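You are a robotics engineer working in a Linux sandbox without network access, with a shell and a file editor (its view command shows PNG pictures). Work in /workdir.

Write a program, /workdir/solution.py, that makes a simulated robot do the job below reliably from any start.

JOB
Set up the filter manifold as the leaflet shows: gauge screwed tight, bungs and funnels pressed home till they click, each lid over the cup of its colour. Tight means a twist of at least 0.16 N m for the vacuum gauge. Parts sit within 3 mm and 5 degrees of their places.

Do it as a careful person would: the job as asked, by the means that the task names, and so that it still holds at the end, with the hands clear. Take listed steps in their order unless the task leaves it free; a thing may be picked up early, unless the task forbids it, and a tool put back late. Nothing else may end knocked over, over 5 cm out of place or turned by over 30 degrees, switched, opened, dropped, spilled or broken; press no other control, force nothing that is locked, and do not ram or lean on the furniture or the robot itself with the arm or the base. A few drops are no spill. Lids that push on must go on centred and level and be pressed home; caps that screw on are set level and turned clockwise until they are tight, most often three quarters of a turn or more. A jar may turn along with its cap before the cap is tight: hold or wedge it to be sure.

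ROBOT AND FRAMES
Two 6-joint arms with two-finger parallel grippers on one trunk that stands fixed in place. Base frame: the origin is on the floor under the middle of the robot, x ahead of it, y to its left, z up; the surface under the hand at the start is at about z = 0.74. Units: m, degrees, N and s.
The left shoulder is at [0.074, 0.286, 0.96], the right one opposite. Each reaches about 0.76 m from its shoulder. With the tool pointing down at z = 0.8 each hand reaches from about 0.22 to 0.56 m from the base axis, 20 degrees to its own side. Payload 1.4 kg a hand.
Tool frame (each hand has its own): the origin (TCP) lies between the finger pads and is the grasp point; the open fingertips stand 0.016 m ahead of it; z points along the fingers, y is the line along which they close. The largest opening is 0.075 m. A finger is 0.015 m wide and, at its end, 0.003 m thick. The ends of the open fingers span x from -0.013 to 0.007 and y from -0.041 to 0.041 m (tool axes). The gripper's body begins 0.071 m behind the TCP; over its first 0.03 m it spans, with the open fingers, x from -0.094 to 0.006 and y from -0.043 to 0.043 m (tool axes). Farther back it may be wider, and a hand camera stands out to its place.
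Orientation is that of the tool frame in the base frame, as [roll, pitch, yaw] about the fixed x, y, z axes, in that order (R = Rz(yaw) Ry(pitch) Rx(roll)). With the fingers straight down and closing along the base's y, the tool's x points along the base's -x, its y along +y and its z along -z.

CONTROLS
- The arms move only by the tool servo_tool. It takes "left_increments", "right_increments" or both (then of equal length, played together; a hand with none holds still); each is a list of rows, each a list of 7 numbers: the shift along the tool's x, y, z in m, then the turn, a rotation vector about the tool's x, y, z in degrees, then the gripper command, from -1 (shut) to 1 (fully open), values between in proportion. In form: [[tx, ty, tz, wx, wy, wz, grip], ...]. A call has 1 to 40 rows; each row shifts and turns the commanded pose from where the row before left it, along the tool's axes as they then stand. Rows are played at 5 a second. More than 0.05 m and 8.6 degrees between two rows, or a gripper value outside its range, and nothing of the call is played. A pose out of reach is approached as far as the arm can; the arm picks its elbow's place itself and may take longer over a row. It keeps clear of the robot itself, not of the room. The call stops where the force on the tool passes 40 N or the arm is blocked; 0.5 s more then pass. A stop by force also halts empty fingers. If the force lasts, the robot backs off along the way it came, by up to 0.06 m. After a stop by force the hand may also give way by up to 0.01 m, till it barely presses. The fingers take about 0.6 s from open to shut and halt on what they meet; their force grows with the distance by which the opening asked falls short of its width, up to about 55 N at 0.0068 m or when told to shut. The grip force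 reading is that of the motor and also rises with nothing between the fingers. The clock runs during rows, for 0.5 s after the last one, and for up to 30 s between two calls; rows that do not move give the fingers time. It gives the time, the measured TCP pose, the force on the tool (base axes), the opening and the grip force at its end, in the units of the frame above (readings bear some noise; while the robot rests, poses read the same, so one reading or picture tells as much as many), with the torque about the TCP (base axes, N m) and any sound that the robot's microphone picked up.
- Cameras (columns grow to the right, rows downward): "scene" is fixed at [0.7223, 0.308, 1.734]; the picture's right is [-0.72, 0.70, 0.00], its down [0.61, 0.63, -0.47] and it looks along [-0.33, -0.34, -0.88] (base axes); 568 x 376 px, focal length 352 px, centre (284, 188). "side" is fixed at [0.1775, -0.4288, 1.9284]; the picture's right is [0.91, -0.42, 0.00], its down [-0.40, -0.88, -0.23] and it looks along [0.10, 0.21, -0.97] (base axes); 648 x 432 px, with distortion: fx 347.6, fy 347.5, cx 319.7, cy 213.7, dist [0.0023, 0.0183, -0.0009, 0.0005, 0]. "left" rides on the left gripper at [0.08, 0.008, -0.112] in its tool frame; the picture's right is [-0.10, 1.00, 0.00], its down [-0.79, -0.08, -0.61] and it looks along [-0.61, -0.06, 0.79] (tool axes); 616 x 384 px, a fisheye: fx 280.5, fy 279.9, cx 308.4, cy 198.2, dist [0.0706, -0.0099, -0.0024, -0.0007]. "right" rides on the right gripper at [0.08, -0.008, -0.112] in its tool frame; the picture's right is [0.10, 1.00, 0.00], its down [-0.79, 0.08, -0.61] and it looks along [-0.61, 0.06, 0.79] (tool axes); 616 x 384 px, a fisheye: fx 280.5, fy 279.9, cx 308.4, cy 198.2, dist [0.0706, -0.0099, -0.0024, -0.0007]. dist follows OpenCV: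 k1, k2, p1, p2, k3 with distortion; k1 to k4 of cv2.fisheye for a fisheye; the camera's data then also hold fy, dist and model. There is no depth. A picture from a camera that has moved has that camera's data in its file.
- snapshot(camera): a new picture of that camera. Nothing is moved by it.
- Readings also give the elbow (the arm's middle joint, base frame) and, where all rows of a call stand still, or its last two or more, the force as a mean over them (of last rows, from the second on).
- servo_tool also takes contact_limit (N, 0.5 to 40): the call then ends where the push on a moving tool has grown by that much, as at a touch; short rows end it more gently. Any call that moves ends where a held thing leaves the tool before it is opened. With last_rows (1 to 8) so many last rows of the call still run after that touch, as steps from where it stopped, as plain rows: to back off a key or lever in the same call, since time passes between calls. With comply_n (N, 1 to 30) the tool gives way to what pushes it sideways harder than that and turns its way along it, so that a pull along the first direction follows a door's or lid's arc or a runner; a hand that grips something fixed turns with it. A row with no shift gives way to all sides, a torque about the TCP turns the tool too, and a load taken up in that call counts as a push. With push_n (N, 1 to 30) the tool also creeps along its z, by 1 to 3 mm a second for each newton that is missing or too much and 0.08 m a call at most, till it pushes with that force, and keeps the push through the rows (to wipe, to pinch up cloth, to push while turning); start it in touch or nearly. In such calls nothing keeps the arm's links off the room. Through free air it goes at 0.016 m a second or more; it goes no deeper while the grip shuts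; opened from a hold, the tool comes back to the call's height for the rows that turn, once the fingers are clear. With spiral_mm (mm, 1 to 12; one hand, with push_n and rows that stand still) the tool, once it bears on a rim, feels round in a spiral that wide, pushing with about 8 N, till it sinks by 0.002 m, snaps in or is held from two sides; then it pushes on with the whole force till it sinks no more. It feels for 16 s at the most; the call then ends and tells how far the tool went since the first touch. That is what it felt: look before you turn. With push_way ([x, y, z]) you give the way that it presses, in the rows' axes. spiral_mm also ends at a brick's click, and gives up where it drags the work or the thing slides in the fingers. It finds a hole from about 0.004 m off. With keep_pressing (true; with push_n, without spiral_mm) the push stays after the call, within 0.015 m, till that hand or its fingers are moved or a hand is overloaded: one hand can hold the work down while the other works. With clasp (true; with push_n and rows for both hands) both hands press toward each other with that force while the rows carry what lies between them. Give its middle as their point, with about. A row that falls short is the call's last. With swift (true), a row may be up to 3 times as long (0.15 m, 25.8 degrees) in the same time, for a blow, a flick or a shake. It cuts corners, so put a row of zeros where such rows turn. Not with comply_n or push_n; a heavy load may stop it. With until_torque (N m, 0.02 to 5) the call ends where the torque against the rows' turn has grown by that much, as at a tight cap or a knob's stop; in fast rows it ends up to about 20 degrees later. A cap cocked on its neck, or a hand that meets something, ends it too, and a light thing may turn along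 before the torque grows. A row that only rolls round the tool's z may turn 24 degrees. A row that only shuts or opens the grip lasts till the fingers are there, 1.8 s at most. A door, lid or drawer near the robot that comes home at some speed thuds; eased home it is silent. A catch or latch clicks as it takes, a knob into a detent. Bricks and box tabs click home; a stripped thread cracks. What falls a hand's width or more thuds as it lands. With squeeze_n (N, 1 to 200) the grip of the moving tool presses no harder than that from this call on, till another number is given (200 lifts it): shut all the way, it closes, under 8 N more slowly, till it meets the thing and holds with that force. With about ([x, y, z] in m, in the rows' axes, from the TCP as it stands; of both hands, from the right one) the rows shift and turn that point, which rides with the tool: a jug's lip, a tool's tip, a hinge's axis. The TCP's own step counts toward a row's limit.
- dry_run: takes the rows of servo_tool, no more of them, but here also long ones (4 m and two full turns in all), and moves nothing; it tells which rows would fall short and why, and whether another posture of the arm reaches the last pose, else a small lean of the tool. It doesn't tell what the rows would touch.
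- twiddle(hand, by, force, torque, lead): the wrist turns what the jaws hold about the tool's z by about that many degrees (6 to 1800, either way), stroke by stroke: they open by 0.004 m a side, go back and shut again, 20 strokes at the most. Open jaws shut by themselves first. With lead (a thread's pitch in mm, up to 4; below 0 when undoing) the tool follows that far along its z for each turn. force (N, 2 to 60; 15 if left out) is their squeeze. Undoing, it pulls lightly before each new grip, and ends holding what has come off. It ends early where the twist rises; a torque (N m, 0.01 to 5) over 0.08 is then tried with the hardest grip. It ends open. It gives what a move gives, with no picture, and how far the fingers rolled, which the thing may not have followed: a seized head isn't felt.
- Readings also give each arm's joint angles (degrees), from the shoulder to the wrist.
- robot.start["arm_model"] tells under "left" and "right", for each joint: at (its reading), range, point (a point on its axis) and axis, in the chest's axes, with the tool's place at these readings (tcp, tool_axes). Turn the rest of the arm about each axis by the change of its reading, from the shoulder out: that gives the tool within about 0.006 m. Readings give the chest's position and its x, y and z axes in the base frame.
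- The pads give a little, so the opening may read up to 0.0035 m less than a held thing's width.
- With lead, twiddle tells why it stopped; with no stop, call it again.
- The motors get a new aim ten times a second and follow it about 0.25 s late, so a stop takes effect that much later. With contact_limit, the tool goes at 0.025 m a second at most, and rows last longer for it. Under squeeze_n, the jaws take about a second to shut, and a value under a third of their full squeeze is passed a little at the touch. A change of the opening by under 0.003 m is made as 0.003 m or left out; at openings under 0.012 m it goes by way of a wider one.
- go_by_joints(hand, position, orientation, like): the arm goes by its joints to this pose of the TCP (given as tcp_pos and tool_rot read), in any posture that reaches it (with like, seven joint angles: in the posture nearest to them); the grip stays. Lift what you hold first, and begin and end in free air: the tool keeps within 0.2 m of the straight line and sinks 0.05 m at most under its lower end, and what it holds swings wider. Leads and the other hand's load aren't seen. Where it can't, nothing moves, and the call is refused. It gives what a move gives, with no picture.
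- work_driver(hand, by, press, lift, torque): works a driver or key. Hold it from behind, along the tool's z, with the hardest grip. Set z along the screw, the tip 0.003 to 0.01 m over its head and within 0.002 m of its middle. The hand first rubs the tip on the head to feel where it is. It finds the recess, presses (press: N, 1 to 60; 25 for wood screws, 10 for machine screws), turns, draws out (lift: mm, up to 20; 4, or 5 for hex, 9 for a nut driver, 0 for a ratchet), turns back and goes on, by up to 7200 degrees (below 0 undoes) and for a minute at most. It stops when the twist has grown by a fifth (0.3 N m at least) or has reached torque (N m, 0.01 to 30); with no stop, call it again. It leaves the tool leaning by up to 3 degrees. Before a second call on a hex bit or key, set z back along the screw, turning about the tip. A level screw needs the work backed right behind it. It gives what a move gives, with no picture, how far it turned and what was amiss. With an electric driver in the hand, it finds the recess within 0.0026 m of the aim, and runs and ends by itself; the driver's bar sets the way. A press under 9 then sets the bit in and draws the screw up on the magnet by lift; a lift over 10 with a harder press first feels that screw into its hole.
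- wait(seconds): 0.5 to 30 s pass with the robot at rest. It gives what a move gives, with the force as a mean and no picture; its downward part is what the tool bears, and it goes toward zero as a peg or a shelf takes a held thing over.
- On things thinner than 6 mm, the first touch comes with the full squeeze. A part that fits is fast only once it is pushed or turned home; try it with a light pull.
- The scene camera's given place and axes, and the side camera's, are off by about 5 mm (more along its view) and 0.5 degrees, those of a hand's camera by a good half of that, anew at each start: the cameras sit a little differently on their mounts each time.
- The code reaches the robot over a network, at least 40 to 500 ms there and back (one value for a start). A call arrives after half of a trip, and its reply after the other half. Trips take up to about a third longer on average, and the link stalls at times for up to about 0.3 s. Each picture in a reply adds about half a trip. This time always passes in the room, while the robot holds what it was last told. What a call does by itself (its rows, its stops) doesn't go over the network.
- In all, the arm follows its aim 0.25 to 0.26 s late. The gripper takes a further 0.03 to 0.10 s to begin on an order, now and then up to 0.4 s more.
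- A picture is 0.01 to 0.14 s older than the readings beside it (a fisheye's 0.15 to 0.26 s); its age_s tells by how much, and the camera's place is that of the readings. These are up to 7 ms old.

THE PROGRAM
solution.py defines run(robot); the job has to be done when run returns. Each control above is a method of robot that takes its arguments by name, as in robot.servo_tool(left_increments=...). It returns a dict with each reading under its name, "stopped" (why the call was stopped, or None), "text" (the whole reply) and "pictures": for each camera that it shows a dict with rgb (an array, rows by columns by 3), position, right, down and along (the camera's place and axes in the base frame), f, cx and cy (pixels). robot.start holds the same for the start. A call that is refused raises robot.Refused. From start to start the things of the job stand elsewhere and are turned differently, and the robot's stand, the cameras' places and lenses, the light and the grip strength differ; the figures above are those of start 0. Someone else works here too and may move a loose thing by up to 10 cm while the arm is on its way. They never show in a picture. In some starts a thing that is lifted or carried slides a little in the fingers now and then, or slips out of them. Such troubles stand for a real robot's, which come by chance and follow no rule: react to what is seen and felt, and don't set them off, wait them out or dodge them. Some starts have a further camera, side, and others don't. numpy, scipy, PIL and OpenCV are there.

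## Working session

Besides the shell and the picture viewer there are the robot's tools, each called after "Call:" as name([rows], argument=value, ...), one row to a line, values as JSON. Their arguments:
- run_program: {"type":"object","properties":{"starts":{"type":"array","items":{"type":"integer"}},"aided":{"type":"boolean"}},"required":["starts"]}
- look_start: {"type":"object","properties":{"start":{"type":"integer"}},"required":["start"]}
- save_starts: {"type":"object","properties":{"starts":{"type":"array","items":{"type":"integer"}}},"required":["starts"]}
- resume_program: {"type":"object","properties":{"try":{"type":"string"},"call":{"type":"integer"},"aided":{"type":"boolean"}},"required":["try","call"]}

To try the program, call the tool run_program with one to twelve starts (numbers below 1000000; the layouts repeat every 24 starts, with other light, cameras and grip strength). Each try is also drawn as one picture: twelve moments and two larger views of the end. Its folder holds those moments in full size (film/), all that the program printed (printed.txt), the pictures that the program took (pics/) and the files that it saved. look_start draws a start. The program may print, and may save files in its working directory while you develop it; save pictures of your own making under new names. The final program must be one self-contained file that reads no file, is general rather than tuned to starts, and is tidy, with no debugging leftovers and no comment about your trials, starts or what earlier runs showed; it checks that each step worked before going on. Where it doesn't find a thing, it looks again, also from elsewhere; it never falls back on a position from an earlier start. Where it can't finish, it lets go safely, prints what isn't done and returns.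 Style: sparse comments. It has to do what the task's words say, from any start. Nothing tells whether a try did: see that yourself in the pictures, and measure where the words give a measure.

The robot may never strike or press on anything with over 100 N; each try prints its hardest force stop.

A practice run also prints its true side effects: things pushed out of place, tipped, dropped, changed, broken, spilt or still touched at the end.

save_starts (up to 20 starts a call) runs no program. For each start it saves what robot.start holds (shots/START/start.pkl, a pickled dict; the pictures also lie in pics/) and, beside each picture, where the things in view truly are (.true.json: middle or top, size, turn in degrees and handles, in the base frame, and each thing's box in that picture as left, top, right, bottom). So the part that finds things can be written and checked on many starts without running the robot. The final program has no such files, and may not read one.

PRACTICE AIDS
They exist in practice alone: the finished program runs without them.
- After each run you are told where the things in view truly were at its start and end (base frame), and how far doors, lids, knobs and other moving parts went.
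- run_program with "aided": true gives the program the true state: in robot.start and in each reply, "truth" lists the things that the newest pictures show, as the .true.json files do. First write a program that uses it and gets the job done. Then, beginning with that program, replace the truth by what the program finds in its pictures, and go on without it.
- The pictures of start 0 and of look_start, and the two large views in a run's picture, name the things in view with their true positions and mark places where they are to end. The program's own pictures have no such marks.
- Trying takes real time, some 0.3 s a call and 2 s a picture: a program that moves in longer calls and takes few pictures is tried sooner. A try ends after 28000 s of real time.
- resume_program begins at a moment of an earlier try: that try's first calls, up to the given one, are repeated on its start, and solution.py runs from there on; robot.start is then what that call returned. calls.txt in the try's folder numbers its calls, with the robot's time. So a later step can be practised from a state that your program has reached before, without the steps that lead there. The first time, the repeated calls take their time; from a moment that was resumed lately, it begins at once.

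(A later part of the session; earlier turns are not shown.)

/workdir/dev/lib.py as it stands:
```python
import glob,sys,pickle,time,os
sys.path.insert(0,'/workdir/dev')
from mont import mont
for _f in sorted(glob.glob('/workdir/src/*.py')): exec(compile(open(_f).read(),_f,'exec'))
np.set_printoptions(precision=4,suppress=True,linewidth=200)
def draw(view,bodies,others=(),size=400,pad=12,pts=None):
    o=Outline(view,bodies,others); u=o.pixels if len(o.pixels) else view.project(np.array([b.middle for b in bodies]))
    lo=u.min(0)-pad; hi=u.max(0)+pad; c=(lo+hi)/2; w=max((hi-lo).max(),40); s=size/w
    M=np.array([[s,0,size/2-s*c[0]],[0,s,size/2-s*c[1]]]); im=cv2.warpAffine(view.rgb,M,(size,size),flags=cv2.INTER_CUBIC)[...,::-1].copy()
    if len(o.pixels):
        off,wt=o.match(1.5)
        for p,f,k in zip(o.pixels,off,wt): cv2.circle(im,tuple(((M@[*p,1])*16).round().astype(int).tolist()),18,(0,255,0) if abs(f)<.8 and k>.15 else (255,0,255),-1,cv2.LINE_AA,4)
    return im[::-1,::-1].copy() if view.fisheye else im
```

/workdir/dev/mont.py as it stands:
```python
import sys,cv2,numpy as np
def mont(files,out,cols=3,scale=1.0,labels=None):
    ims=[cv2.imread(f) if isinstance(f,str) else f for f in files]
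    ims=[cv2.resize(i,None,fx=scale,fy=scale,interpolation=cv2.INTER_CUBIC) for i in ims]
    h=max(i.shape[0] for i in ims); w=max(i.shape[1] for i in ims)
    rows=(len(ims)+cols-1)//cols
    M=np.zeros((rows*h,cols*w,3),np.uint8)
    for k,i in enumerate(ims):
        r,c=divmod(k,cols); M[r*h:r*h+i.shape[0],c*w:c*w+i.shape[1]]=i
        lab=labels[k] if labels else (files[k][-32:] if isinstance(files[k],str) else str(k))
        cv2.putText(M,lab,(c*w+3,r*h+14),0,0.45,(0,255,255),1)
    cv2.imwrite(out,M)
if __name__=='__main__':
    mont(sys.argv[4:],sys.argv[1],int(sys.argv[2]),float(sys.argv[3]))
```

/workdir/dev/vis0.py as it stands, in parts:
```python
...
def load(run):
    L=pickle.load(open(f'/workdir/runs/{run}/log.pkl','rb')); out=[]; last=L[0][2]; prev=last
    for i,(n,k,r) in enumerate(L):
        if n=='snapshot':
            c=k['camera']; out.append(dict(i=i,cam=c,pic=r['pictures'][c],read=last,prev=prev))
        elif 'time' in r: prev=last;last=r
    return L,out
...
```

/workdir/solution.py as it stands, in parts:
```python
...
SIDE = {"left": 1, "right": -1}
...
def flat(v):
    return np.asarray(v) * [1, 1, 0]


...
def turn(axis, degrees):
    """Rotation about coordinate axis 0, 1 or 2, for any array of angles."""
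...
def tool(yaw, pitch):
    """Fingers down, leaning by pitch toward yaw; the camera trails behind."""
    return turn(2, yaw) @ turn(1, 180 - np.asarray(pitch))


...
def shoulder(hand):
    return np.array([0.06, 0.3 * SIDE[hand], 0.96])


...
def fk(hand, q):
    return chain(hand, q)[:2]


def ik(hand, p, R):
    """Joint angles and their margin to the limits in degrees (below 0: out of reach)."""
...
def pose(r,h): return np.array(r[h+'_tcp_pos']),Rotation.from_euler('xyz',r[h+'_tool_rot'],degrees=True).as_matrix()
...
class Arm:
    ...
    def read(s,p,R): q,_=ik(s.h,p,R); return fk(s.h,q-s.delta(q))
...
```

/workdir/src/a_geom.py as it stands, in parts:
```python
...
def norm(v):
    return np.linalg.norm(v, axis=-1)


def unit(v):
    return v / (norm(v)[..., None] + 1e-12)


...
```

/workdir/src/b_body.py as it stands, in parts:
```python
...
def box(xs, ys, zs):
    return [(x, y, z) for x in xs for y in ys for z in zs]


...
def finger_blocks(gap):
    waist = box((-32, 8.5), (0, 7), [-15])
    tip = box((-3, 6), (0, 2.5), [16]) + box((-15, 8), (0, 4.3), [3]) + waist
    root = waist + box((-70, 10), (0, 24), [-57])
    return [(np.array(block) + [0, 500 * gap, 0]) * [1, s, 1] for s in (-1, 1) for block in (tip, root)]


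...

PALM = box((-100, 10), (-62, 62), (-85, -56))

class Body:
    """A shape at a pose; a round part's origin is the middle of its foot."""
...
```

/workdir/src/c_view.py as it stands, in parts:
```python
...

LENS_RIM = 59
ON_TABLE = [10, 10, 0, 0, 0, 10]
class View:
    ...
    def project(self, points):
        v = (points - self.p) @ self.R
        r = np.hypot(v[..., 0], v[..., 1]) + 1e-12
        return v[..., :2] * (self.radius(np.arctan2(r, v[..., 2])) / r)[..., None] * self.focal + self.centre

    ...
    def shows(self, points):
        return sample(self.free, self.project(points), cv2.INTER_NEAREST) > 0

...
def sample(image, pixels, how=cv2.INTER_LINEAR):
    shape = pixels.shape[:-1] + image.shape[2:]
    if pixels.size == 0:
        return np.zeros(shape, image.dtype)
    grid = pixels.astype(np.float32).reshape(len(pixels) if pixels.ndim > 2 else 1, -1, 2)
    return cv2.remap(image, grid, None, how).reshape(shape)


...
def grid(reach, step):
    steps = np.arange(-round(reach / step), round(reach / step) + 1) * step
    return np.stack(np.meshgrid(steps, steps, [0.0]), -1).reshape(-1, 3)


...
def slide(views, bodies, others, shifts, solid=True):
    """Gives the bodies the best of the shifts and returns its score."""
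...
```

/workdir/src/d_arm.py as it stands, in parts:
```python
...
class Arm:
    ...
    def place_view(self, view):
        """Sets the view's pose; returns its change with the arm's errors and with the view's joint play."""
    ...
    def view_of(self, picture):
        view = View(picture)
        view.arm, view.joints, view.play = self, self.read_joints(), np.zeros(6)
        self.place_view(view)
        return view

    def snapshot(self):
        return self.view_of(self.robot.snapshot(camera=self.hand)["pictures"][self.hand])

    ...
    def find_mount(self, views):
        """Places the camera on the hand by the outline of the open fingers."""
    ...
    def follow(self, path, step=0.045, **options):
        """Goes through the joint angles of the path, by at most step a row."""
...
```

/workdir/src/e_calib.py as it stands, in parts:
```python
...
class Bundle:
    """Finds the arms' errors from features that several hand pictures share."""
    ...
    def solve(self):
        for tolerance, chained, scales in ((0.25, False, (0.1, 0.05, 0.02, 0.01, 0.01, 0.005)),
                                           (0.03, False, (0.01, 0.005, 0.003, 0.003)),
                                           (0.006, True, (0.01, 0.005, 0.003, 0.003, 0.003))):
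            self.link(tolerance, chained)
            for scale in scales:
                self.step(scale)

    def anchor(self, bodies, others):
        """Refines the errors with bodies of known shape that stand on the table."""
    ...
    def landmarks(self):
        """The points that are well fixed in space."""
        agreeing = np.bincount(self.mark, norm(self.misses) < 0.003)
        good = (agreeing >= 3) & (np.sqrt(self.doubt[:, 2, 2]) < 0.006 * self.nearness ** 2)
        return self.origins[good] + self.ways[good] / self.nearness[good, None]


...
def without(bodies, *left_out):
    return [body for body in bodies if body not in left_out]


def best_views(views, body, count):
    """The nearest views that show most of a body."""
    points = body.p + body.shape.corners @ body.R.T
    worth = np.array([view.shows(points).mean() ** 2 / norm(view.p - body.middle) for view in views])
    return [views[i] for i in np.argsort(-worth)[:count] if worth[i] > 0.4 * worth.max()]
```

View /workdir/view/m1.png

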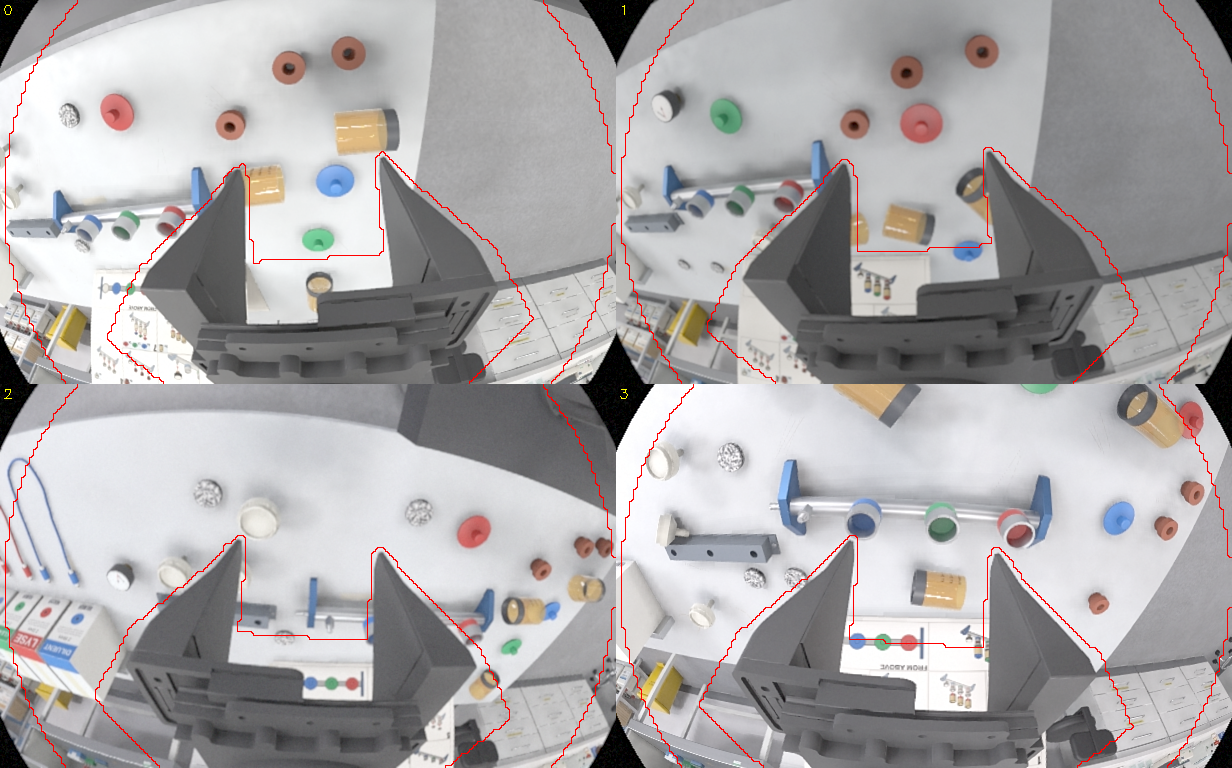

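```bash
cd /workdir; python3 - <<'E'
s=open('src/b_body.py').read()
s=s.replace("root = waist + box((-70, 10), (0, 24), [-57])","root = waist + box((-66, 9), (0, 19), [-45]) + box((-95, 2), (0, 19), [-64])").replace("PALM = box((-100, 10), (-62, 62), (-85, -56))","PALM = box((-100, 7), (-56, 56), (-86, -63))")
open('src/b_body.py','w').write(s)
s=open('src/c_view.py').read().replace("LENS_RIM = 59","LENS_RIM = 62"); open('src/c_view.py','w').write(s)
E
cat > dev/rec.py <<'E'


import pickle, time as _time
LOG=open('log.txt','w'); v=np.array
np.set_printoptions(precision=4,suppress=True,linewidth=200)
def log(*a): print(*a,file=LOG,flush=True)
class Rec:
    def __init__(s,robot): s.r=robot;s.Refused=robot.Refused;s.start=s.last=robot.start;s.n=0;s.f=open('calls.pkl','wb');s.truth=robot.start.get('truth');s.put('start',{},robot.start)
    def put(s,n,k,r):
        r=dict(r); r['pictures']={c:{a:b for a,b in p.items() if a!='rgb'} for c,p in (r.get('pictures') or {}).items()}
        pickle.dump((n,k,r),s.f); s.f.flush()
    def __getattr__(s,n):
        def f(**k):
            s.n+=1
            r=getattr(s.r,n)(**k)
            if 'time' in r: s.last=r
            if n=='snapshot': s.truth=r.get('truth')
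            s.put(n,k,r)
            return r
        return f
E
cat > dev/e2.py <<'E'
SURVEY = ((-55, 0.24, 0.98, 0, 0), (-55, 0.42, 0.96, 20, 10), (-38, 0.53, 1.0, 0, 30), (-25, 0.42, 0.95, -70, 15),
          (-8, 0.53, 1.0, 0, 20), (21, 0.53, 1.0, -25, 35), (10, 0.43, 0.95, 80, 10), (-5, 0.38, 0.97, 0, 0),
          (25, 0.27, 0.95, 0, -5), (-15, 0.25, 0.99, 0, 5))
def polar(hand,azimuth,radius,z,yaw,pitch):
    return flat(shoulder(hand))+turn(2,azimuth)@[radius,0,z],tool(azimuth+yaw,pitch)
def run(robot):
    rb=Rec(robot); arms=[Arm(rb,h) for h in SIDE]
    def park(a): a.follow([ik(a.hand,*polar(a.hand,49*SIDE[a.hand],.29,1.0,0,0))[0]])
    park(arms[1])
    for a in arms:
        for s in SURVEY[::-SIDE[a.hand]]:
            q,m=ik(a.hand,*polar(a.hand,*s)); a.follow([q]); a.snapshot(); log(s,m,(a.pose[0]-fk(a.hand,q)[0])*1000,a.reply['stopped'])
        park(a)
E
cat src/*.py dev/rec.py dev/e2.py > solution.py; cat > dev/t5.py <<'E'
from lib import *
exec(open('/workdir/dev/e2.py').read())
for h in SIDE: print([float(ik(h,*polar(h,*s))[1].round()) for s in SURVEY],ik(h,*polar(h,49*SIDE[h],.29,1.0,0,0)))
for i in range(24):
    s=pickle.load(open(f'/workdir/shots/{i}/start.pkl','rb')); print(i,s['left_tcp_pos'],s['right_tcp_pos'],end=' | ')
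E
python3 dev/t5.py
```

```text
[13.0, 15.0, 11.0, 14.0, -24.0, 17.0, 8.0, 4.0, 14.0, 15.0] (array([-49.    ,  13.7826,  84.5409,  81.6765,  90.    ,  -0.    ]), array(6.3235))
[13.0, 15.0, 11.0, 14.0, -24.0, 17.0, 8.0, 4.0, 14.0, 15.0] (array([-49.    ,  13.7826,  84.5409,  81.6765,  90.    ,   0.    ]), array(6.3235))
0 [0.2685, 0.0556, 0.9841] [0.2403, -0.4842, 0.9836] | 1 [0.2493, 0.1136, 1.0319] [0.295, -0.1549, 0.9842] | 2 [0.2804, 0.1806, 1.0241] [0.2852, -0.4229, 0.9806] | 3 [0.2901, 0.1668, 0.9838] [0.2919, -0.4156, 0.9833] | 4 [0.2645, 0.0652, 0.9843] [0.3586, -0.2329, 0.9843] | 5 [0.3324, 0.2119, 0.9851] [0.2733, -0.4425, 0.9847] | 6 [0.293, 0.1628, 0.9843] [0.2794, -0.4335, 0.983] | 7 [0.267, 0.0615, 0.9842] [0.2487, -0.4766, 0.9838] | 8 [0.3346, 0.252, 1.0235] [0.2988, -0.397, 0.9839] | 9 [0.3336, 0.2127, 0.9853] [0.2842, -0.4258, 0.9835] | 10 [0.2827, 0.1797, 1.0241] [0.2801, -0.4333, 1.0082] | 11 [0.2732, 0.0203, 0.9841] [0.2133, -0.511, 0.9842] | 12 [0.2907, 0.1668, 0.9841] [0.2757, -0.4429, 0.9829] | 13 [0.3141, 0.1161, 0.9839] [0.2411, -0.4886, 0.9838] | 14 [0.2672, 0.0606, 0.9854] [0.2264, -0.4985, 0.9854] | 15 [0.2739, 0.0181, 0.9842] [0.2999, -0.2917, 0.9838] | 16 [0.2664, 0.4515, 0.9826] [0.2525, -0.4698, 0.9832] | 17 [0.3292, 0.2161, 0.9843] [0.2893, -0.4156, 0.9828] | 18 [0.2994, 0.1474, 0.9844] [0.3, -0.1458, 0.9844] | 19 [0.3161, 0.1069, 0.9856] [0.2568, -0.4686, 0.9849] | 20 [0.3176, 0.1073, 0.984] [0.2616, -0.4625, 0.9839] | 21 [0.3041, 0.1374, 0.9843] [0.2545, -0.4711, 0.984] | 22 [0.2732, 0.0238, 0.9842] [0.2194, -0.5075, 0.984] | 23 [0.2949, 0.1595, 0.985] [0.2603, -0.4579, 0.9816] | 
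```

```bash
cd /workdir; sed -i 's/(-8, 0.53, 1.0, 0, 20)/(-8, 0.51, 0.97, 0, 22)/; s/(-5, 0.38, 0.97, 0, 0)/(-5, 0.38, 0.96, 0, 0)/' dev/e2.py; python3 dev/t5.py | head -1; cat src/*.py dev/rec.py dev/e2.py > solution.py
```

```text
[13.0, 15.0, 11.0, 14.0, 11.0, 17.0, 8.0, 6.0, 14.0, 15.0] (array([-49.    ,  13.7826,  84.5409,  81.6765,  90.    ,  -0.    ]), array(6.3235))
```

Call:
run_program(starts=[0,4,14,21,1], aided=true)

```text
start 0: the program ran to its end; ended at 60 s after 45 calls; force stops 0; side effects: none; picture: runs/009_start0/film.png
truly, at the start (base frame, m): vacuum manifold middle [0.49, -0.291, 0.78], turned -90.0 degrees; filter support middle [0.44, -0.663, 0.768], turned 84.0 degrees; porous disc middle [0.669, -0.508, 0.745], turned -21.0 degrees; red funnel lid middle [0.27, -0.094, 0.754], turned 87.0 degrees; filter support middle [0.3, -0.707, 0.768], turned 155.0 degrees; porous disc middle [0.622, -0.39, 0.745], turned -45.0 degrees; green funnel lid middle [0.487, 0.159, 0.754], turned -76.0 degrees; filter support middle [0.596, -0.589, 0.768], turned 72.0 degrees; porous disc middle [0.399, -0.651, 0.745], turned 163.0 degrees; blue funnel lid middle [0.334, 0.107, 0.754], turned 166.0 degrees; rubber bung middle [0.564, -0.012, 0.754], turned -9.0 degrees; filter funnel middle [0.617, -0.285, 0.768], turned 69.0 degrees; rubber bung middle [0.286, 0.2, 0.754], turned -140.0 degrees; filter funnel middle [0.73, 0.115, 0.768], turned -15.0 degrees; rubber bung middle [0.368, -0.242, 0.754], turned -176.0 degrees; filter funnel middle [0.607, -0.169, 0.768], turned -127.0 degrees
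truly, at the end (base frame, m): vacuum manifold middle [0.49, -0.291, 0.78], turned -90.0 degrees; filter support middle [0.44, -0.663, 0.768], turned 84.0 degrees; porous disc middle [0.669, -0.508, 0.745], turned -21.0 degrees; red funnel lid middle [0.27, -0.094, 0.754], turned 87.0 degrees; filter support middle [0.3, -0.707, 0.768], turned 155.0 degrees; porous disc middle [0.622, -0.39, 0.745], turned -45.0 degrees; green funnel lid middle [0.487, 0.159, 0.754], turned -76.0 degrees; filter support middle [0.596, -0.589, 0.768], turned 72.0 degrees; porous disc middle [0.399, -0.651, 0.745], turned 163.0 degrees; blue funnel lid middle [0.334, 0.107, 0.754], turned 166.0 degrees; rubber bung middle [0.564, -0.012, 0.754], turned -9.0 degrees; filter funnel middle [0.617, -0.285, 0.768], turned 69.0 degrees; rubber bung middle [0.286, 0.2, 0.754], turned -140.0 degrees; filter funnel middle [0.73, 0.115, 0.768], turned -15.0 degrees; rubber bung middle [0.368, -0.242, 0.754], turned -176.0 degrees; filter funnel middle [0.607, -0.169, 0.768], turned -127.0 degrees

start 4: the program ran to its end; ended at 65 s after 45 calls; force stops 0; side effects: none; picture: runs/009_start4/film.png
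truly, at the start (base frame, m): vacuum manifold middle [0.423, -0.244, 0.78], turned -90.0 degrees; filter support middle [0.34, -0.582, 0.768], turned 6.0 degrees; porous disc middle [0.358, -0.49, 0.745], turned 51.0 degrees; red funnel lid middle [0.23, 0.15, 0.754], turned 69.0 degrees; filter support middle [0.464, -0.637, 0.759], turned -50.0 degrees; porous disc middle [0.563, -0.427, 0.745], turned -173.0 degrees; green funnel lid middle [0.238, -0.107, 0.754], turned -145.0 degrees; filter support middle [0.637, -0.638, 0.768], turned -60.0 degrees; porous disc middle [0.568, -0.508, 0.745], turned -108.0 degrees; blue funnel lid middle [0.411, 0.078, 0.754], turned 35.0 degrees; rubber bung middle [0.581, 0.116, 0.754], turned -78.0 degrees; filter funnel middle [0.28, -0.283, 0.768], turned 55.0 degrees; rubber bung middle [0.407, 0.18, 0.754], turned -47.0 degrees; filter funnel middle [0.251, 0.052, 0.768], turned -104.0 degrees; rubber bung middle [0.335, 0.205, 0.754], turned -26.0 degrees; filter funnel middle [0.554, -0.194, 0.768], turned -97.0 degrees
truly, at the end (base frame, m): vacuum manifold middle [0.423, -0.244, 0.78], turned -90.0 degrees; filter support middle [0.34, -0.582, 0.768], turned 6.0 degrees; porous disc middle [0.358, -0.49, 0.745], turned 51.0 degrees; red funnel lid middle [0.23, 0.15, 0.754], turned 69.0 degrees; filter support middle [0.464, -0.637, 0.759], turned -50.0 degrees; porous disc middle [0.563, -0.427, 0.745], turned -173.0 degrees; green funnel lid middle [0.238, -0.107, 0.754], turned -145.0 degrees; filter support middle [0.637, -0.638, 0.768], turned -60.0 degrees; porous disc middle [0.568, -0.508, 0.745], turned -108.0 degrees; blue funnel lid middle [0.411, 0.078, 0.754], turned 35.0 degrees; rubber bung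 middle [0.581, 0.116, 0.754], turned -78.0 degrees; filter funnel middle [0.28, -0.283, 0.768], turned 55.0 degrees; rubber bung middle [0.407, 0.18, 0.754], turned -47.0 degrees; filter funnel middle [0.251, 0.052, 0.768], turned -104.0 degrees; rubber bung middle [0.335, 0.205, 0.754], turned -26.0 degrees; filter funnel middle [0.554, -0.194, 0.768], turned -97.0 degrees

start 14: the program ran to its end; ended at 66 s after 45 calls; force stops 0; side effects: none; picture: runs/009_start14/film.png
truly, at the start (base frame, m): vacuum manifold middle [0.441, -0.326, 0.78], turned -7.0 degrees; filter support middle [0.332, -0.476, 0.768], turned -89.0 degrees; porous disc middle [0.332, -0.616, 0.745], turned -122.0 degrees; red funnel lid middle [0.419, -0.05, 0.754], turned -171.0 degrees; filter support middle [0.435, -0.501, 0.768], turned -98.0 degrees; porous disc middle [0.645, -0.572, 0.745], turned -25.0 degrees; green funnel lid middle [0.501, 0.14, 0.754], turned 113.0 degrees; filter support middle [0.344, -0.717, 0.768], turned -23.0 degrees; porous disc middle [0.402, -0.637, 0.745], turned -161.0 degrees; blue funnel lid middle [0.578, -0.002, 0.754], turned 12.0 degrees; rubber bung middle [0.575, -0.117, 0.754], turned -27.0 degrees; filter funnel middle [0.292, -0.121, 0.768], turned -105.0 degrees; rubber bung middle [0.617, 0.082, 0.754], turned -143.0 degrees; filter funnel middle [0.294, 0.051, 0.768], turned -162.0 degrees; rubber bung middle [0.571, -0.197, 0.754], turned -109.0 degrees; filter funnel middle [0.419, -0.182, 0.768], turned 98.0 degrees
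truly, at the end (base frame, m): vacuum manifold middle [0.441, -0.326, 0.78], turned -7.0 degrees; filter support middle [0.332, -0.476, 0.768], turned -89.0 degrees; porous disc middle [0.332, -0.616, 0.745], turned -122.0 degrees; red funnel lid middle [0.419, -0.05, 0.754], turned -171.0 degrees; filter support middle [0.435, -0.501, 0.768], turned -98.0 degrees; porous disc middle [0.645, -0.572, 0.745], turned -25.0 degrees; green funnel lid middle [0.501, 0.14, 0.754], turned 113.0 degrees; filter support middle [0.344, -0.717, 0.768], turned -23.0 degrees; porous disc middle [0.402, -0.637, 0.745], turned -161.0 degrees; blue funnel lid middle [0.578, -0.002, 0.754], turned 12.0 degrees; rubber bung middle [0.575, -0.117, 0.754], turned -27.0 degrees; filter funnel middle [0.292, -0.121, 0.768], turned -105.0 degrees; rubber bung middle [0.617, 0.082, 0.754], turned -143.0 degrees; filter funnel middle [0.294, 0.051, 0.768], turned -162.0 degrees; rubber bung middle [0.571, -0.197, 0.754], turned -109.0 degrees; filter funnel middle [0.419, -0.182, 0.768], turned 98.0 degrees

start 21: the program ran to its end; ended at 55 s after 45 calls; force stops 0; side effects: none; picture: runs/009_start21/film.png
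truly, at the start (base frame, m): vacuum manifold middle [0.479, -0.242, 0.78], turned -91.0 degrees; filter support middle [0.469, -0.477, 0.768], turned -54.0 degrees; porous disc middle [0.31, -0.37, 0.745], turned -116.0 degrees; red funnel lid middle [0.328, -0.043, 0.754], turned -104.0 degrees; filter support middle [0.595, -0.479, 0.758], turned -119.0 degrees; porous disc middle [0.481, -0.6, 0.745], turned -24.0 degrees; green funnel lid middle [0.584, -0.062, 0.754], turned -179.0 degrees; filter support middle [0.599, -0.726, 0.768], turned -96.0 degrees; porous disc middle [0.306, -0.51, 0.745], turned 152.0 degrees; blue funnel lid middle [0.413, 0.078, 0.754], turned 63.0 degrees; rubber bung middle [0.362, -0.294, 0.754], turned -145.0 degrees; filter funnel middle [0.604, -0.277, 0.768], turned -50.0 degrees; rubber bung middle [0.268, 0.135, 0.754], turned 22.0 degrees; filter funnel middle [0.583, 0.111, 0.768], turned -107.0 degrees; rubber bung middle [0.417, 0.217, 0.754], turned -129.0 degrees; filter funnel middle [0.503, 0.221, 0.768], turned -3.0 degrees
truly, at the end (base frame, m): vacuum manifold middle [0.479, -0.242, 0.78], turned -91.0 degrees; filter support middle [0.469, -0.477, 0.768], turned -54.0 degrees; porous disc middle [0.31, -0.37, 0.745], turned -116.0 degrees; red funnel lid middle [0.328, -0.043, 0.754], turned -104.0 degrees; filter support middle [0.595, -0.479, 0.758], turned -119.0 degrees; porous disc middle [0.481, -0.6, 0.745], turned -24.0 degrees; green funnel lid middle [0.584, -0.062, 0.754], turned -179.0 degrees; filter support middle [0.599, -0.726, 0.768], turned -96.0 degrees; porous disc middle [0.306, -0.51, 0.745], turned 152.0 degrees; blue funnel lid middle [0.413, 0.078, 0.754], turned 63.0 degrees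; rubber bung middle [0.362, -0.294, 0.754], turned -145.0 degrees; filter funnel middle [0.604, -0.277, 0.768], turned -50.0 degrees; rubber bung middle [0.268, 0.135, 0.754], turned 22.0 degrees; filter funnel middle [0.583, 0.111, 0.768], turned -107.0 degrees; rubber bung middle [0.417, 0.217, 0.754], turned -129.0 degrees; filter funnel middle [0.503, 0.221, 0.768], turned -3.0 degrees

start 1: the program ran to its end; ended at 64 s after 45 calls; force stops 0; side effects: none; picture: runs/009_start1/film.png
truly, at the start (base frame, m): vacuum manifold middle [0.49, -0.191, 0.78], turned -90.0 degrees; filter support middle [0.324, -0.236, 0.768], turned -166.0 degrees; porous disc middle [0.374, -0.373, 0.745], turned 171.0 degrees; red funnel lid middle [0.276, -0.14, 0.754], turned -156.0 degrees; filter support middle [0.458, -0.655, 0.768], turned -56.0 degrees; porous disc middle [0.661, -0.641, 0.745], turned 174.0 degrees; green funnel lid middle [0.603, -0.061, 0.754], turned 147.0 degrees; filter support middle [0.315, -0.537, 0.768], turned -75.0 degrees; porous disc middle [0.608, -0.296, 0.745], turned 96.0 degrees; blue funnel lid middle [0.66, 0.237, 0.754], turned -94.0 degrees; rubber bung middle [0.278, -0.022, 0.754], turned -76.0 degrees; filter funnel middle [0.62, 0.082, 0.768], turned 26.0 degrees; rubber bung middle [0.438, 0.173, 0.754], turned -119.0 degrees; filter funnel middle [0.367, -0.126, 0.768], turned -94.0 degrees; rubber bung middle [0.34, 0.07, 0.754], turned -100.0 degrees; filter funnel middle [0.434, 0.086, 0.768], turned -113.0 degrees
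truly, at the end (base frame, m): vacuum manifold middle [0.49, -0.191, 0.78], turned -90.0 degrees; filter support middle [0.324, -0.236, 0.768], turned -166.0 degrees; porous disc middle [0.374, -0.373, 0.745], turned 171.0 degrees; red funnel lid middle [0.276, -0.14, 0.754], turned -156.0 degrees; filter support middle [0.458, -0.655, 0.768], turned -56.0 degrees; porous disc middle [0.661, -0.641, 0.745], turned 174.0 degrees; green funnel lid middle [0.603, -0.061, 0.754], turned 147.0 degrees; filter support middle [0.315, -0.537, 0.768], turned -75.0 degrees; porous disc middle [0.608, -0.296, 0.745], turned 96.0 degrees; blue funnel lid middle [0.66, 0.237, 0.754], turned -94.0 degrees; rubber bung middle [0.278, -0.022, 0.754], turned -76.0 degrees; filter funnel middle [0.62, 0.082, 0.768], turned 26.0 degrees; rubber bung middle [0.438, 0.173, 0.754], turned -119.0 degrees; filter funnel middle [0.367, -0.126, 0.768], turned -94.0 degrees; rubber bung middle [0.34, 0.07, 0.754], turned -100.0 degrees; filter funnel middle [0.434, 0.086, 0.768], turned -113.0 degrees
```

```bash
cd /workdir; export OMP_NUM_THREADS=1 OPENBLAS_NUM_THREADS=1; head -5 runs/009_start0/log.txt; cat >> dev/lib.py <<'E'
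def calls(run):
    out=[]; f=open(f'/workdir/runs/{run}/calls.pkl','rb')
    while True:
        try: out.append(pickle.load(f))
        except EOFError: break
    files=sorted((x for x in glob.glob(f'/workdir/runs/{run}/pics/*.png') if not os.path.basename(x).startswith('000')),key=lambda x:int(os.path.basename(x).split('_')[0]))
    snaps=[c for c in out if c[0]=='snapshot']
    for c,x in zip(snaps,files): c[2]['pictures'][c[1]['camera']]['file']=x
    return out
def pic(c):
    p=dict(c[2]['pictures'][c[1]['camera']]); p['rgb']=cv2.imread(p['file'])[...,::-1].copy(); return p
def survey(run,n=20):
    C=calls(run); snaps=[c for c in C if c[0]=='snapshot']; it=iter(snaps)
    rb=type('R',(),dict(start=C[0][2],snapshot=lambda s,camera:{'pictures':{camera:pic(next(it))}}))()
    arms={h:Arm(rb,h) for h in SIDE}; views=[]; last=C[0][2]
    for c in C[3:]:
        if c[0]=='snapshot':
            a=arms[c[1]['camera']]; a.reply=last; views.append(a.view_of(pic(c)))
            if len(views)==n: break
        else: last=c[2]
    for a in arms.values(): a.find_mount([v for v in views if v.arm is a]); a.reply=last
    T={}
    for c in [C[0]]+snaps[:n+2]:
        for t in c[2].get('truth') or []:
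            if not any(k[0]==t['name'] and norm(np.subtract(k[1],t['centre']))<.01 for k in T): T[t['name'],tuple(t['centre'])]=t
    return list(arms.values()),views,list(T.values())
E
cat > dev/t7.py <<'E'
from lib import *
np.set_printoptions(precision=1)
for run in sys.argv[1:]:
    arms,views,T=survey(run); t=time.time(); B=Bundle(arms,views); B.solve(); print(run,'t',round(time.time()-t,1),len(B.pairs),len(B.seen),np.median(norm(B.misses))*280,np.bincount(B.owner[B.seen]))
    W=[Body(t['name'].split()[-1],[*t['centre'][:2],.74],turn(2,t['yaw'])) for t in T if t['tilt']==0 and t['name'].split()[-1] in('bung','lid','support','manifold')]; P0=np.array([b.p for b in W])
    for b in W:
        vs=best_views(views,b,4); slide(vs,[b],(),grid(.024,.002)); b.quality=fit(vs,[b],without(W,b),ON_TABLE)
    print(np.array([b.quality for b in W])*100); print(((np.array([b.p for b in W])-P0)*1000).T[:2])
    B.anchor(W,W)
    print(np.array([fit(best_views(views,b,4),[b],without(W,b),ON_TABLE) for b in W])*100); print(((np.array([b.p for b in W])-P0)*1000).T[:2],round(time.time()-t,1),len(B.landmarks()))
    for a in arms: print(a.errors.ravel(),np.std([v.play for v in views if v.arm is a],0))
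    pickle.dump({a.hand:(a.errors,a.mount) for a in arms},open(f'/workdir/dev/cal_{run.split("start")[1]}.pkl','wb'))
E
python3 dev/t7.py 009_start{0,1,4,14,21}
```

```text
(-15, 0.25, 0.99, 0, 5) 14.665627245472464 [-0.8739  1.3603  1.0838] None
(25, 0.27, 0.95, 0, -5) 13.70073916343101 [ 0.4734 -1.4091  0.6715] None
(-5, 0.38, 0.96, 0, 0) 6.034098069014632 [ 5.2431 -1.2416 -2.2536] None
(10, 0.43, 0.95, 80, 10) 8.23576538964133 [-2.5603  1.7531 -0.3181] None
(21, 0.53, 1.0, -25, 35) 16.661264395194657 [ 0.1551 -0.0077  2.0757] None
009_start0 t 1.8 2969 1412 0.17280333372806725 [ 22  36  74  10  39 115 125 115   9  15  88  89  55  34 167 170  92  47  72  38]
[24.3 41.3 36.  38.9 35.8 38.9 33.6 50.4 40.3 37.9]
[[ -1.4   8.4  -0.6   9.7 -12.1   1.8  -3.7  -4.3  -5.2   1.3]
 [  1.9  12.1  -2.4   2.6  10.9  14.1   8.5  18.6   6.5   0.4]]
[57.1 63.6 68.2 61.9 65.6 29.3 84.4 74.7 93.5 91.7]
[[ 3.5  8.3  0.7  8.5 -5.3  0.7 -2.7 -1.6 -3.3  2.8]
 [ 0.4 -0.2 -2.  -5.  14.3  8.9 11.5 17.1 10.5 -1.3]] 5.9 219
[-1.1  0.6 -0.7  0.5 -0.  -2.   0.   0.   0.2 -0.8  0.1  0.   0.2 -0.4 -0.1  0.9 -0.9  0.4] [0.6 0.6 0.5 1.1 1.2 0.7]
[ 1.2  0.5 -1.4 -0.1  1.1 -0.6  0.   0.3 -0.8 -1.7  0.1  0.  -0.4  0.  -0.4 -0.3  0.1 -0. ] [1.8 0.6 0.3 0.8 0.4 0.5]
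009_start1 t 1.6 3335 1693 0.1625443224316686 [ 46  54  86  20  61 149 152 148  15  17  64  76  48  17 211 173 140  68  58  90]
[25.6 43.5 48.5 43.6 42.9 42.5 27.7 42.4 44.7 54.9]
[[ 1.2  3.7  1.9  1.8 -4.   1.9 -9.9  1.3 -2.2  1.3]
 [ 6.7 -0.2 -2.   8.2 11.7  1.9  0.6 -0.6  0.7  1.4]]
[42.9 56.7 83.8 55.2 49.4 52.9 45.3 90.6 91.  92.1]
[[ 3.3  3.8  3.3  3.1 -0.5  4.9 -3.6  3.1  1.7  2.9]
 [ 2.5 -2.1 -1.9  0.5  7.4 -1.4  1.  -0.9 -0.1 -0.8]] 6.0 239
[-1.   0.3 -1.1 -0.2 -1.1 -0.2  0.   1.  -0.6 -1.5 -0.2  0.  -0.4  0.6  0.   0.3  0.3 -0.3] [1.  0.6 0.5 1.2 1.  0.7]
[ 0.5  0.6 -1.5 -0.3  0.7 -0.3  0.   1.4 -1.1 -1.6 -0.   0.  -0.8 -0.3 -0.2 -0.1  0.1  0.2] [1.  0.7 0.4 0.9 0.7 0.4]
009_start4 t 1.5 2852 1483 0.1551630455143752 [ 37   5 118  38  31 159 125 126  26  14  58  60  37  26 155 126 119 101  36  86]
[43.5 48.8 74.1 69.5 53.8 50.4 39.7 62.3 70.7]
[[-1.4  0.6 -0.6 -0.3 -6.8 -1.1 -4.  -1.9 -1.9]
 [-0.   4.9  0.6  0.8  9.7  2.4  2.3  0.5  0.5]]
[81.  68.5 80.2 78.4 66.  87.3 88.  84.3 88.4]
[[ 3.1  1.7  4.7  3.7  0.   4.8  3.9  5.2  5.1]
 [-0.9  0.2  0.9  0.7  0.8  0.8 -0.5  0.2  1. ]] 5.1 236
[ 0.3 -0.  -0.9 -0.4  0.5  0.7  0.   0.6 -0.4 -1.  -0.3  0.  -0.4  0.1  0.   0.4  1.3 -0.1] [0.8 1.6 1.3 1.2 2.  1. ]
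[-0.5 -0.2 -0.5 -0.3 -0.4  0.5  0.   0.5 -0.3 -0.7 -0.1  0.  -0.9  0.3  0.1  0.9 -0.3 -0.1] [0.5 0.4 0.4 0.5 0.5 0.5]
009_start14 t 1.4 3331 1551 0.1486538367845794 [ 46   1 116  19  41 136  83 117  21  12 122 126 110  32 177 175  80  33  64  40]
[56.  49.7 35.8 47.3 52.4 58.3 53.  55.4 53.3 50.3]
[[-10.5  -9.8 -12.4 -12.  -13.8  -9.8 -14.6 -13.5 -15.4 -12.6]
 [  1.8   3.9   2.5   5.9   3.6   4.4   6.3  -2.8   5.4  -0.9]]
[78.6 64.4 87.6 62.1 79.7 69.5 80.  91.7 93.7 92.4]
[[-6.  -6.2 -5.9 -6.7 -5.8 -6.1 -6.2 -6.2 -6.3 -6.2]
 [ 0.4  1.1  1.   1.4  1.  -1.   0.5  0.4  0.6  0.4]] 6.0 242
[ 0.5  0.6 -0.5  0.6  0.9  1.   0.  -0.3  0.  -0.3 -0.3  0.  -0.1  0.6 -0.1  0.3 -0.4 -0.4] [0.7 1.2 1.  1.  2.4 1. ]
[-0.2  0.3 -0.6  0.6 -0.2  0.3  0.  -0.1 -0.  -0.2 -0.1  0.  -0.4  0.5 -0.2 -0.1 -0.2 -0.3] [0.7 0.8 0.6 0.5 0.7 0.6]
009_start21 t 1.4 3155 1542 0.18118427791503935 [ 44   8 114  45  55 151  92 108  32   8 121 127 105  32 131 157  58  37  89  28]
[43.7 68.6 51.  76.4 23.  51.  75.4 52.7 72.5]
[[-10.9 -23.6  -3.2  -5.  -26.1   2.8 -15.4   5.8   9.9]
 [-16.8 -15.6 -11.1 -20.4 -14.4 -14.2 -10.6  -9.2 -14.5]]
[72.3 67.4 86.1 79.1 59.9 85.3 92.3 93.3 89. ]
[[-10.5 -23.   -0.6  -1.8 -35.1   6.  -12.8   8.5  13.4]
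 [-20.  -18.7 -12.2 -24.7 -25.1 -16.3 -14.4  -9.9 -16.6]] 5.4 207
[ 2.3 -0.4 -3.1 -0.4  0.5 -0.6  0.   0.7 -0.9  0.1  0.4  0.   2.9  2.1 -0.9  0.5  0.2 -1.2] [1.  0.6 0.4 1.4 1.8 0.6]
[-2.7  0.4  0.2  1.1 -0.8 -1.1  0.  -1.   0.1  1.9  0.   0.  -0.1  0.3  0.1 -0.3 -0.7 -0.3] [1.  0.3 0.4 1.  0.9 0.8]
```

```bash
cd /workdir; export OMP_NUM_THREADS=1 OPENBLAS_NUM_THREADS=1; cat > dev/t8.py <<'E'
from lib import *
np.set_printoptions(precision=2)
ims=[]
for run in ('009_start0','009_start4','009_start21','009_start14'):
    arms,views,T=survey(run); cal=pickle.load(open(f'/workdir/dev/cal_{run.split("start")[1]}.pkl','rb'))
    for a in arms: a.errors=cal[a.hand][0]
    for v in views:
        v.arm.place_view(v); im=cv2.GaussianBlur(v.rgb.astype(np.float32),(0,0),1)+1
        P=np.stack(np.meshgrid(np.arange(.25,.62,.01),np.arange(-.7,.15,.01),[.74]),-1).reshape(-1,3); P=P[v.shows(P)]
        v.w=np.median(sample(im,v.project(P)),0); v.bal=im/v.w; v.hsv=cv2.cvtColor(v.bal,cv2.COLOR_RGB2HSV)
    print(run,views[3].w,views[5].w,views[13].w,views[15].w)
    if run in('009_start4','009_start14'):
      for t in T:
        if t['tilt'] not in(0,90): continue
        b=Body(t['name'].split()[-1],[*t['centre'][:2],.74],turn(2,t['yaw'])); v=best_views(views,b,1)[0]
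        if t['tilt']==0: slide([v],[b],(),grid(.012,.001))
        pts={'bung':[[.013,0,.028]],'lid':[[.018,0,.011]],'support':[[.01,0,.05]],'disc':[[.01,0,.01]],'funnel':[[.008,0,.028]]}.get(b.kind)
        if pts: P=b.p+turn(2,np.arange(0,360,20))@pts[0]; print('  ',t['name'],np.percentile(sample(v.hsv,v.project(P),cv2.INTER_NEAREST),[15,85],axis=0).T.ravel())
        else:
            e=unit(flat(v.p-b.p))*.019
            for x,z,k in((-130.5,53,1),(-40.5,53,1),(49.5,53,1),(154.5,48,0),(-175.5,48,0)): print('   man',sample(v.hsv,v.project((b.p+b.R@[x/1e3,0,z/1e3]+k*e)[None]),cv2.INTER_NEAREST))
    if run!='009_start14':
      v=views[12]; b=v.bal; y=(b[...,0]+b[...,1]-2*b[...,2])/b.sum(2)*1.5
      g=v.rgb.astype(np.float32).mean(2)/v.w.mean(); e=np.sqrt(np.maximum(cv2.cornerMinEigenVal(g,7),0))
      ims+=[np.clip(b[...,::-1]*190,0,255).astype(np.uint8),cv2.applyColorMap(np.clip(y*1000+60,0,255).astype(np.uint8),cv2.COLORMAP_TURBO),cv2.applyColorMap(np.clip(e*3000,0,255).astype(np.uint8),cv2.COLORMAP_TURBO)]
mont(ims,'/workdir/view/m1.png',3,.85)
E
python3 dev/t8.py
```

```text
009_start0 [nan nan nan] [186.72 186.83 192.75] [156.04 159.32 172.34] [177.11 180.52 196.16]
009_start4 [nan nan nan] [197.81 196.42 201.44] [177.01 177.38 184.23] [194.59 195.65 202.52]
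   man [[0.39 0.65 0.88]]
   man [[143.61   0.5    0.79]]
   man [[220.3    0.37   0.89]]
   man [[215.49   0.6    0.57]]
   man [[222.23   0.12   0.84]]
   filter support [40.2  42.62  0.09  0.09  1.14  1.25]
   porous disc [ 10.53 337.28   0.01   0.03   0.65   0.89]
   red funnel lid [1.77 2.07 0.48 0.52 0.92 0.97]
   porous disc [  9.17 349.81   0.01   0.03   0.7    0.85]
   green funnel lid [140.29 141.09   0.45   0.55   0.48   0.63]
   filter support [41.06 42.96  0.1   0.11  1.06  1.13]
   porous disc [14.33 27.53  0.02  0.03  0.62  0.86]
   blue funnel lid [218.7  219.86   0.57   0.69   0.79   0.98]
   rubber bung [11.33 11.74  0.56  0.58  0.88  0.89]
   filter funnel [32.69 33.34  0.56  0.6   0.94  1.03]
   rubber bung [11.29 11.62  0.55  0.55  0.77  0.81]
   filter funnel [33.71 35.49  0.59  0.61  0.93  1.  ]
   rubber bung [11.59 12.01  0.59  0.6   0.69  0.75]
   filter funnel [32.02 33.2   0.59  0.61  0.98  1.03]
009_start21 [nan nan nan] [141.21 143.61 143.28] [146.04 167.1  174.23] [140.92 160.54 166.4 ]
009_start14 [nan nan nan] [198.03 197.8  187.25] [171.93 170.44 160.7 ] [165.6  165.43 160.72]
   man [[2.32 0.49 0.61]]
   man [[138.09   0.53   0.53]]
   man [[218.6    0.68   0.71]]
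   man [[216.83   0.37   0.62]]
   man [[214.9    0.58   1.08]]
   filter support [41.1  44.64  0.09  0.09  1.17  1.2 ]
   porous disc [25.22 34.12  0.03  0.05  0.73  0.9 ]
   red funnel lid [1.36 1.83 0.56 0.7  0.96 1.06]
   filter support [39.47 42.8   0.1   0.1   1.09  1.15]
   porous disc [ 11.53 344.45   0.01   0.02   0.76   0.9 ]
   green funnel lid [138.28 139.11   0.38   0.52   0.83   0.93]
   filter support [40.28 43.02  0.11  0.12  1.04  1.17]
   porous disc [16.78 31.91  0.03  0.04  0.72  0.91]
   blue funnel lid [217.74 218.91   0.59   0.69   1.     1.12]
   rubber bung [11.59 12.24  0.57  0.59  0.85  0.86]
   filter funnel [31.82 32.78  0.58  0.6   0.84  0.88]
   rubber bung [12.43 13.19  0.58  0.59  0.87  0.89]
   filter funnel [31.9  33.32  0.57  0.6   0.79  0.84]
   rubber bung [11.93 12.65  0.58  0.59  0.84  0.86]
   filter funnel [30.67 33.49  0.54  0.6   0.76  0.84]
numpy/_core/fromnumeric.py:3860: RuntimeWarning: Mean of empty slice.
  return _methods._mean(a, axis=axis, dtype=dtype,
numpy/_core/_methods.py:136: RuntimeWarning: invalid value encountered in divide
  ret = um.true_divide(
```

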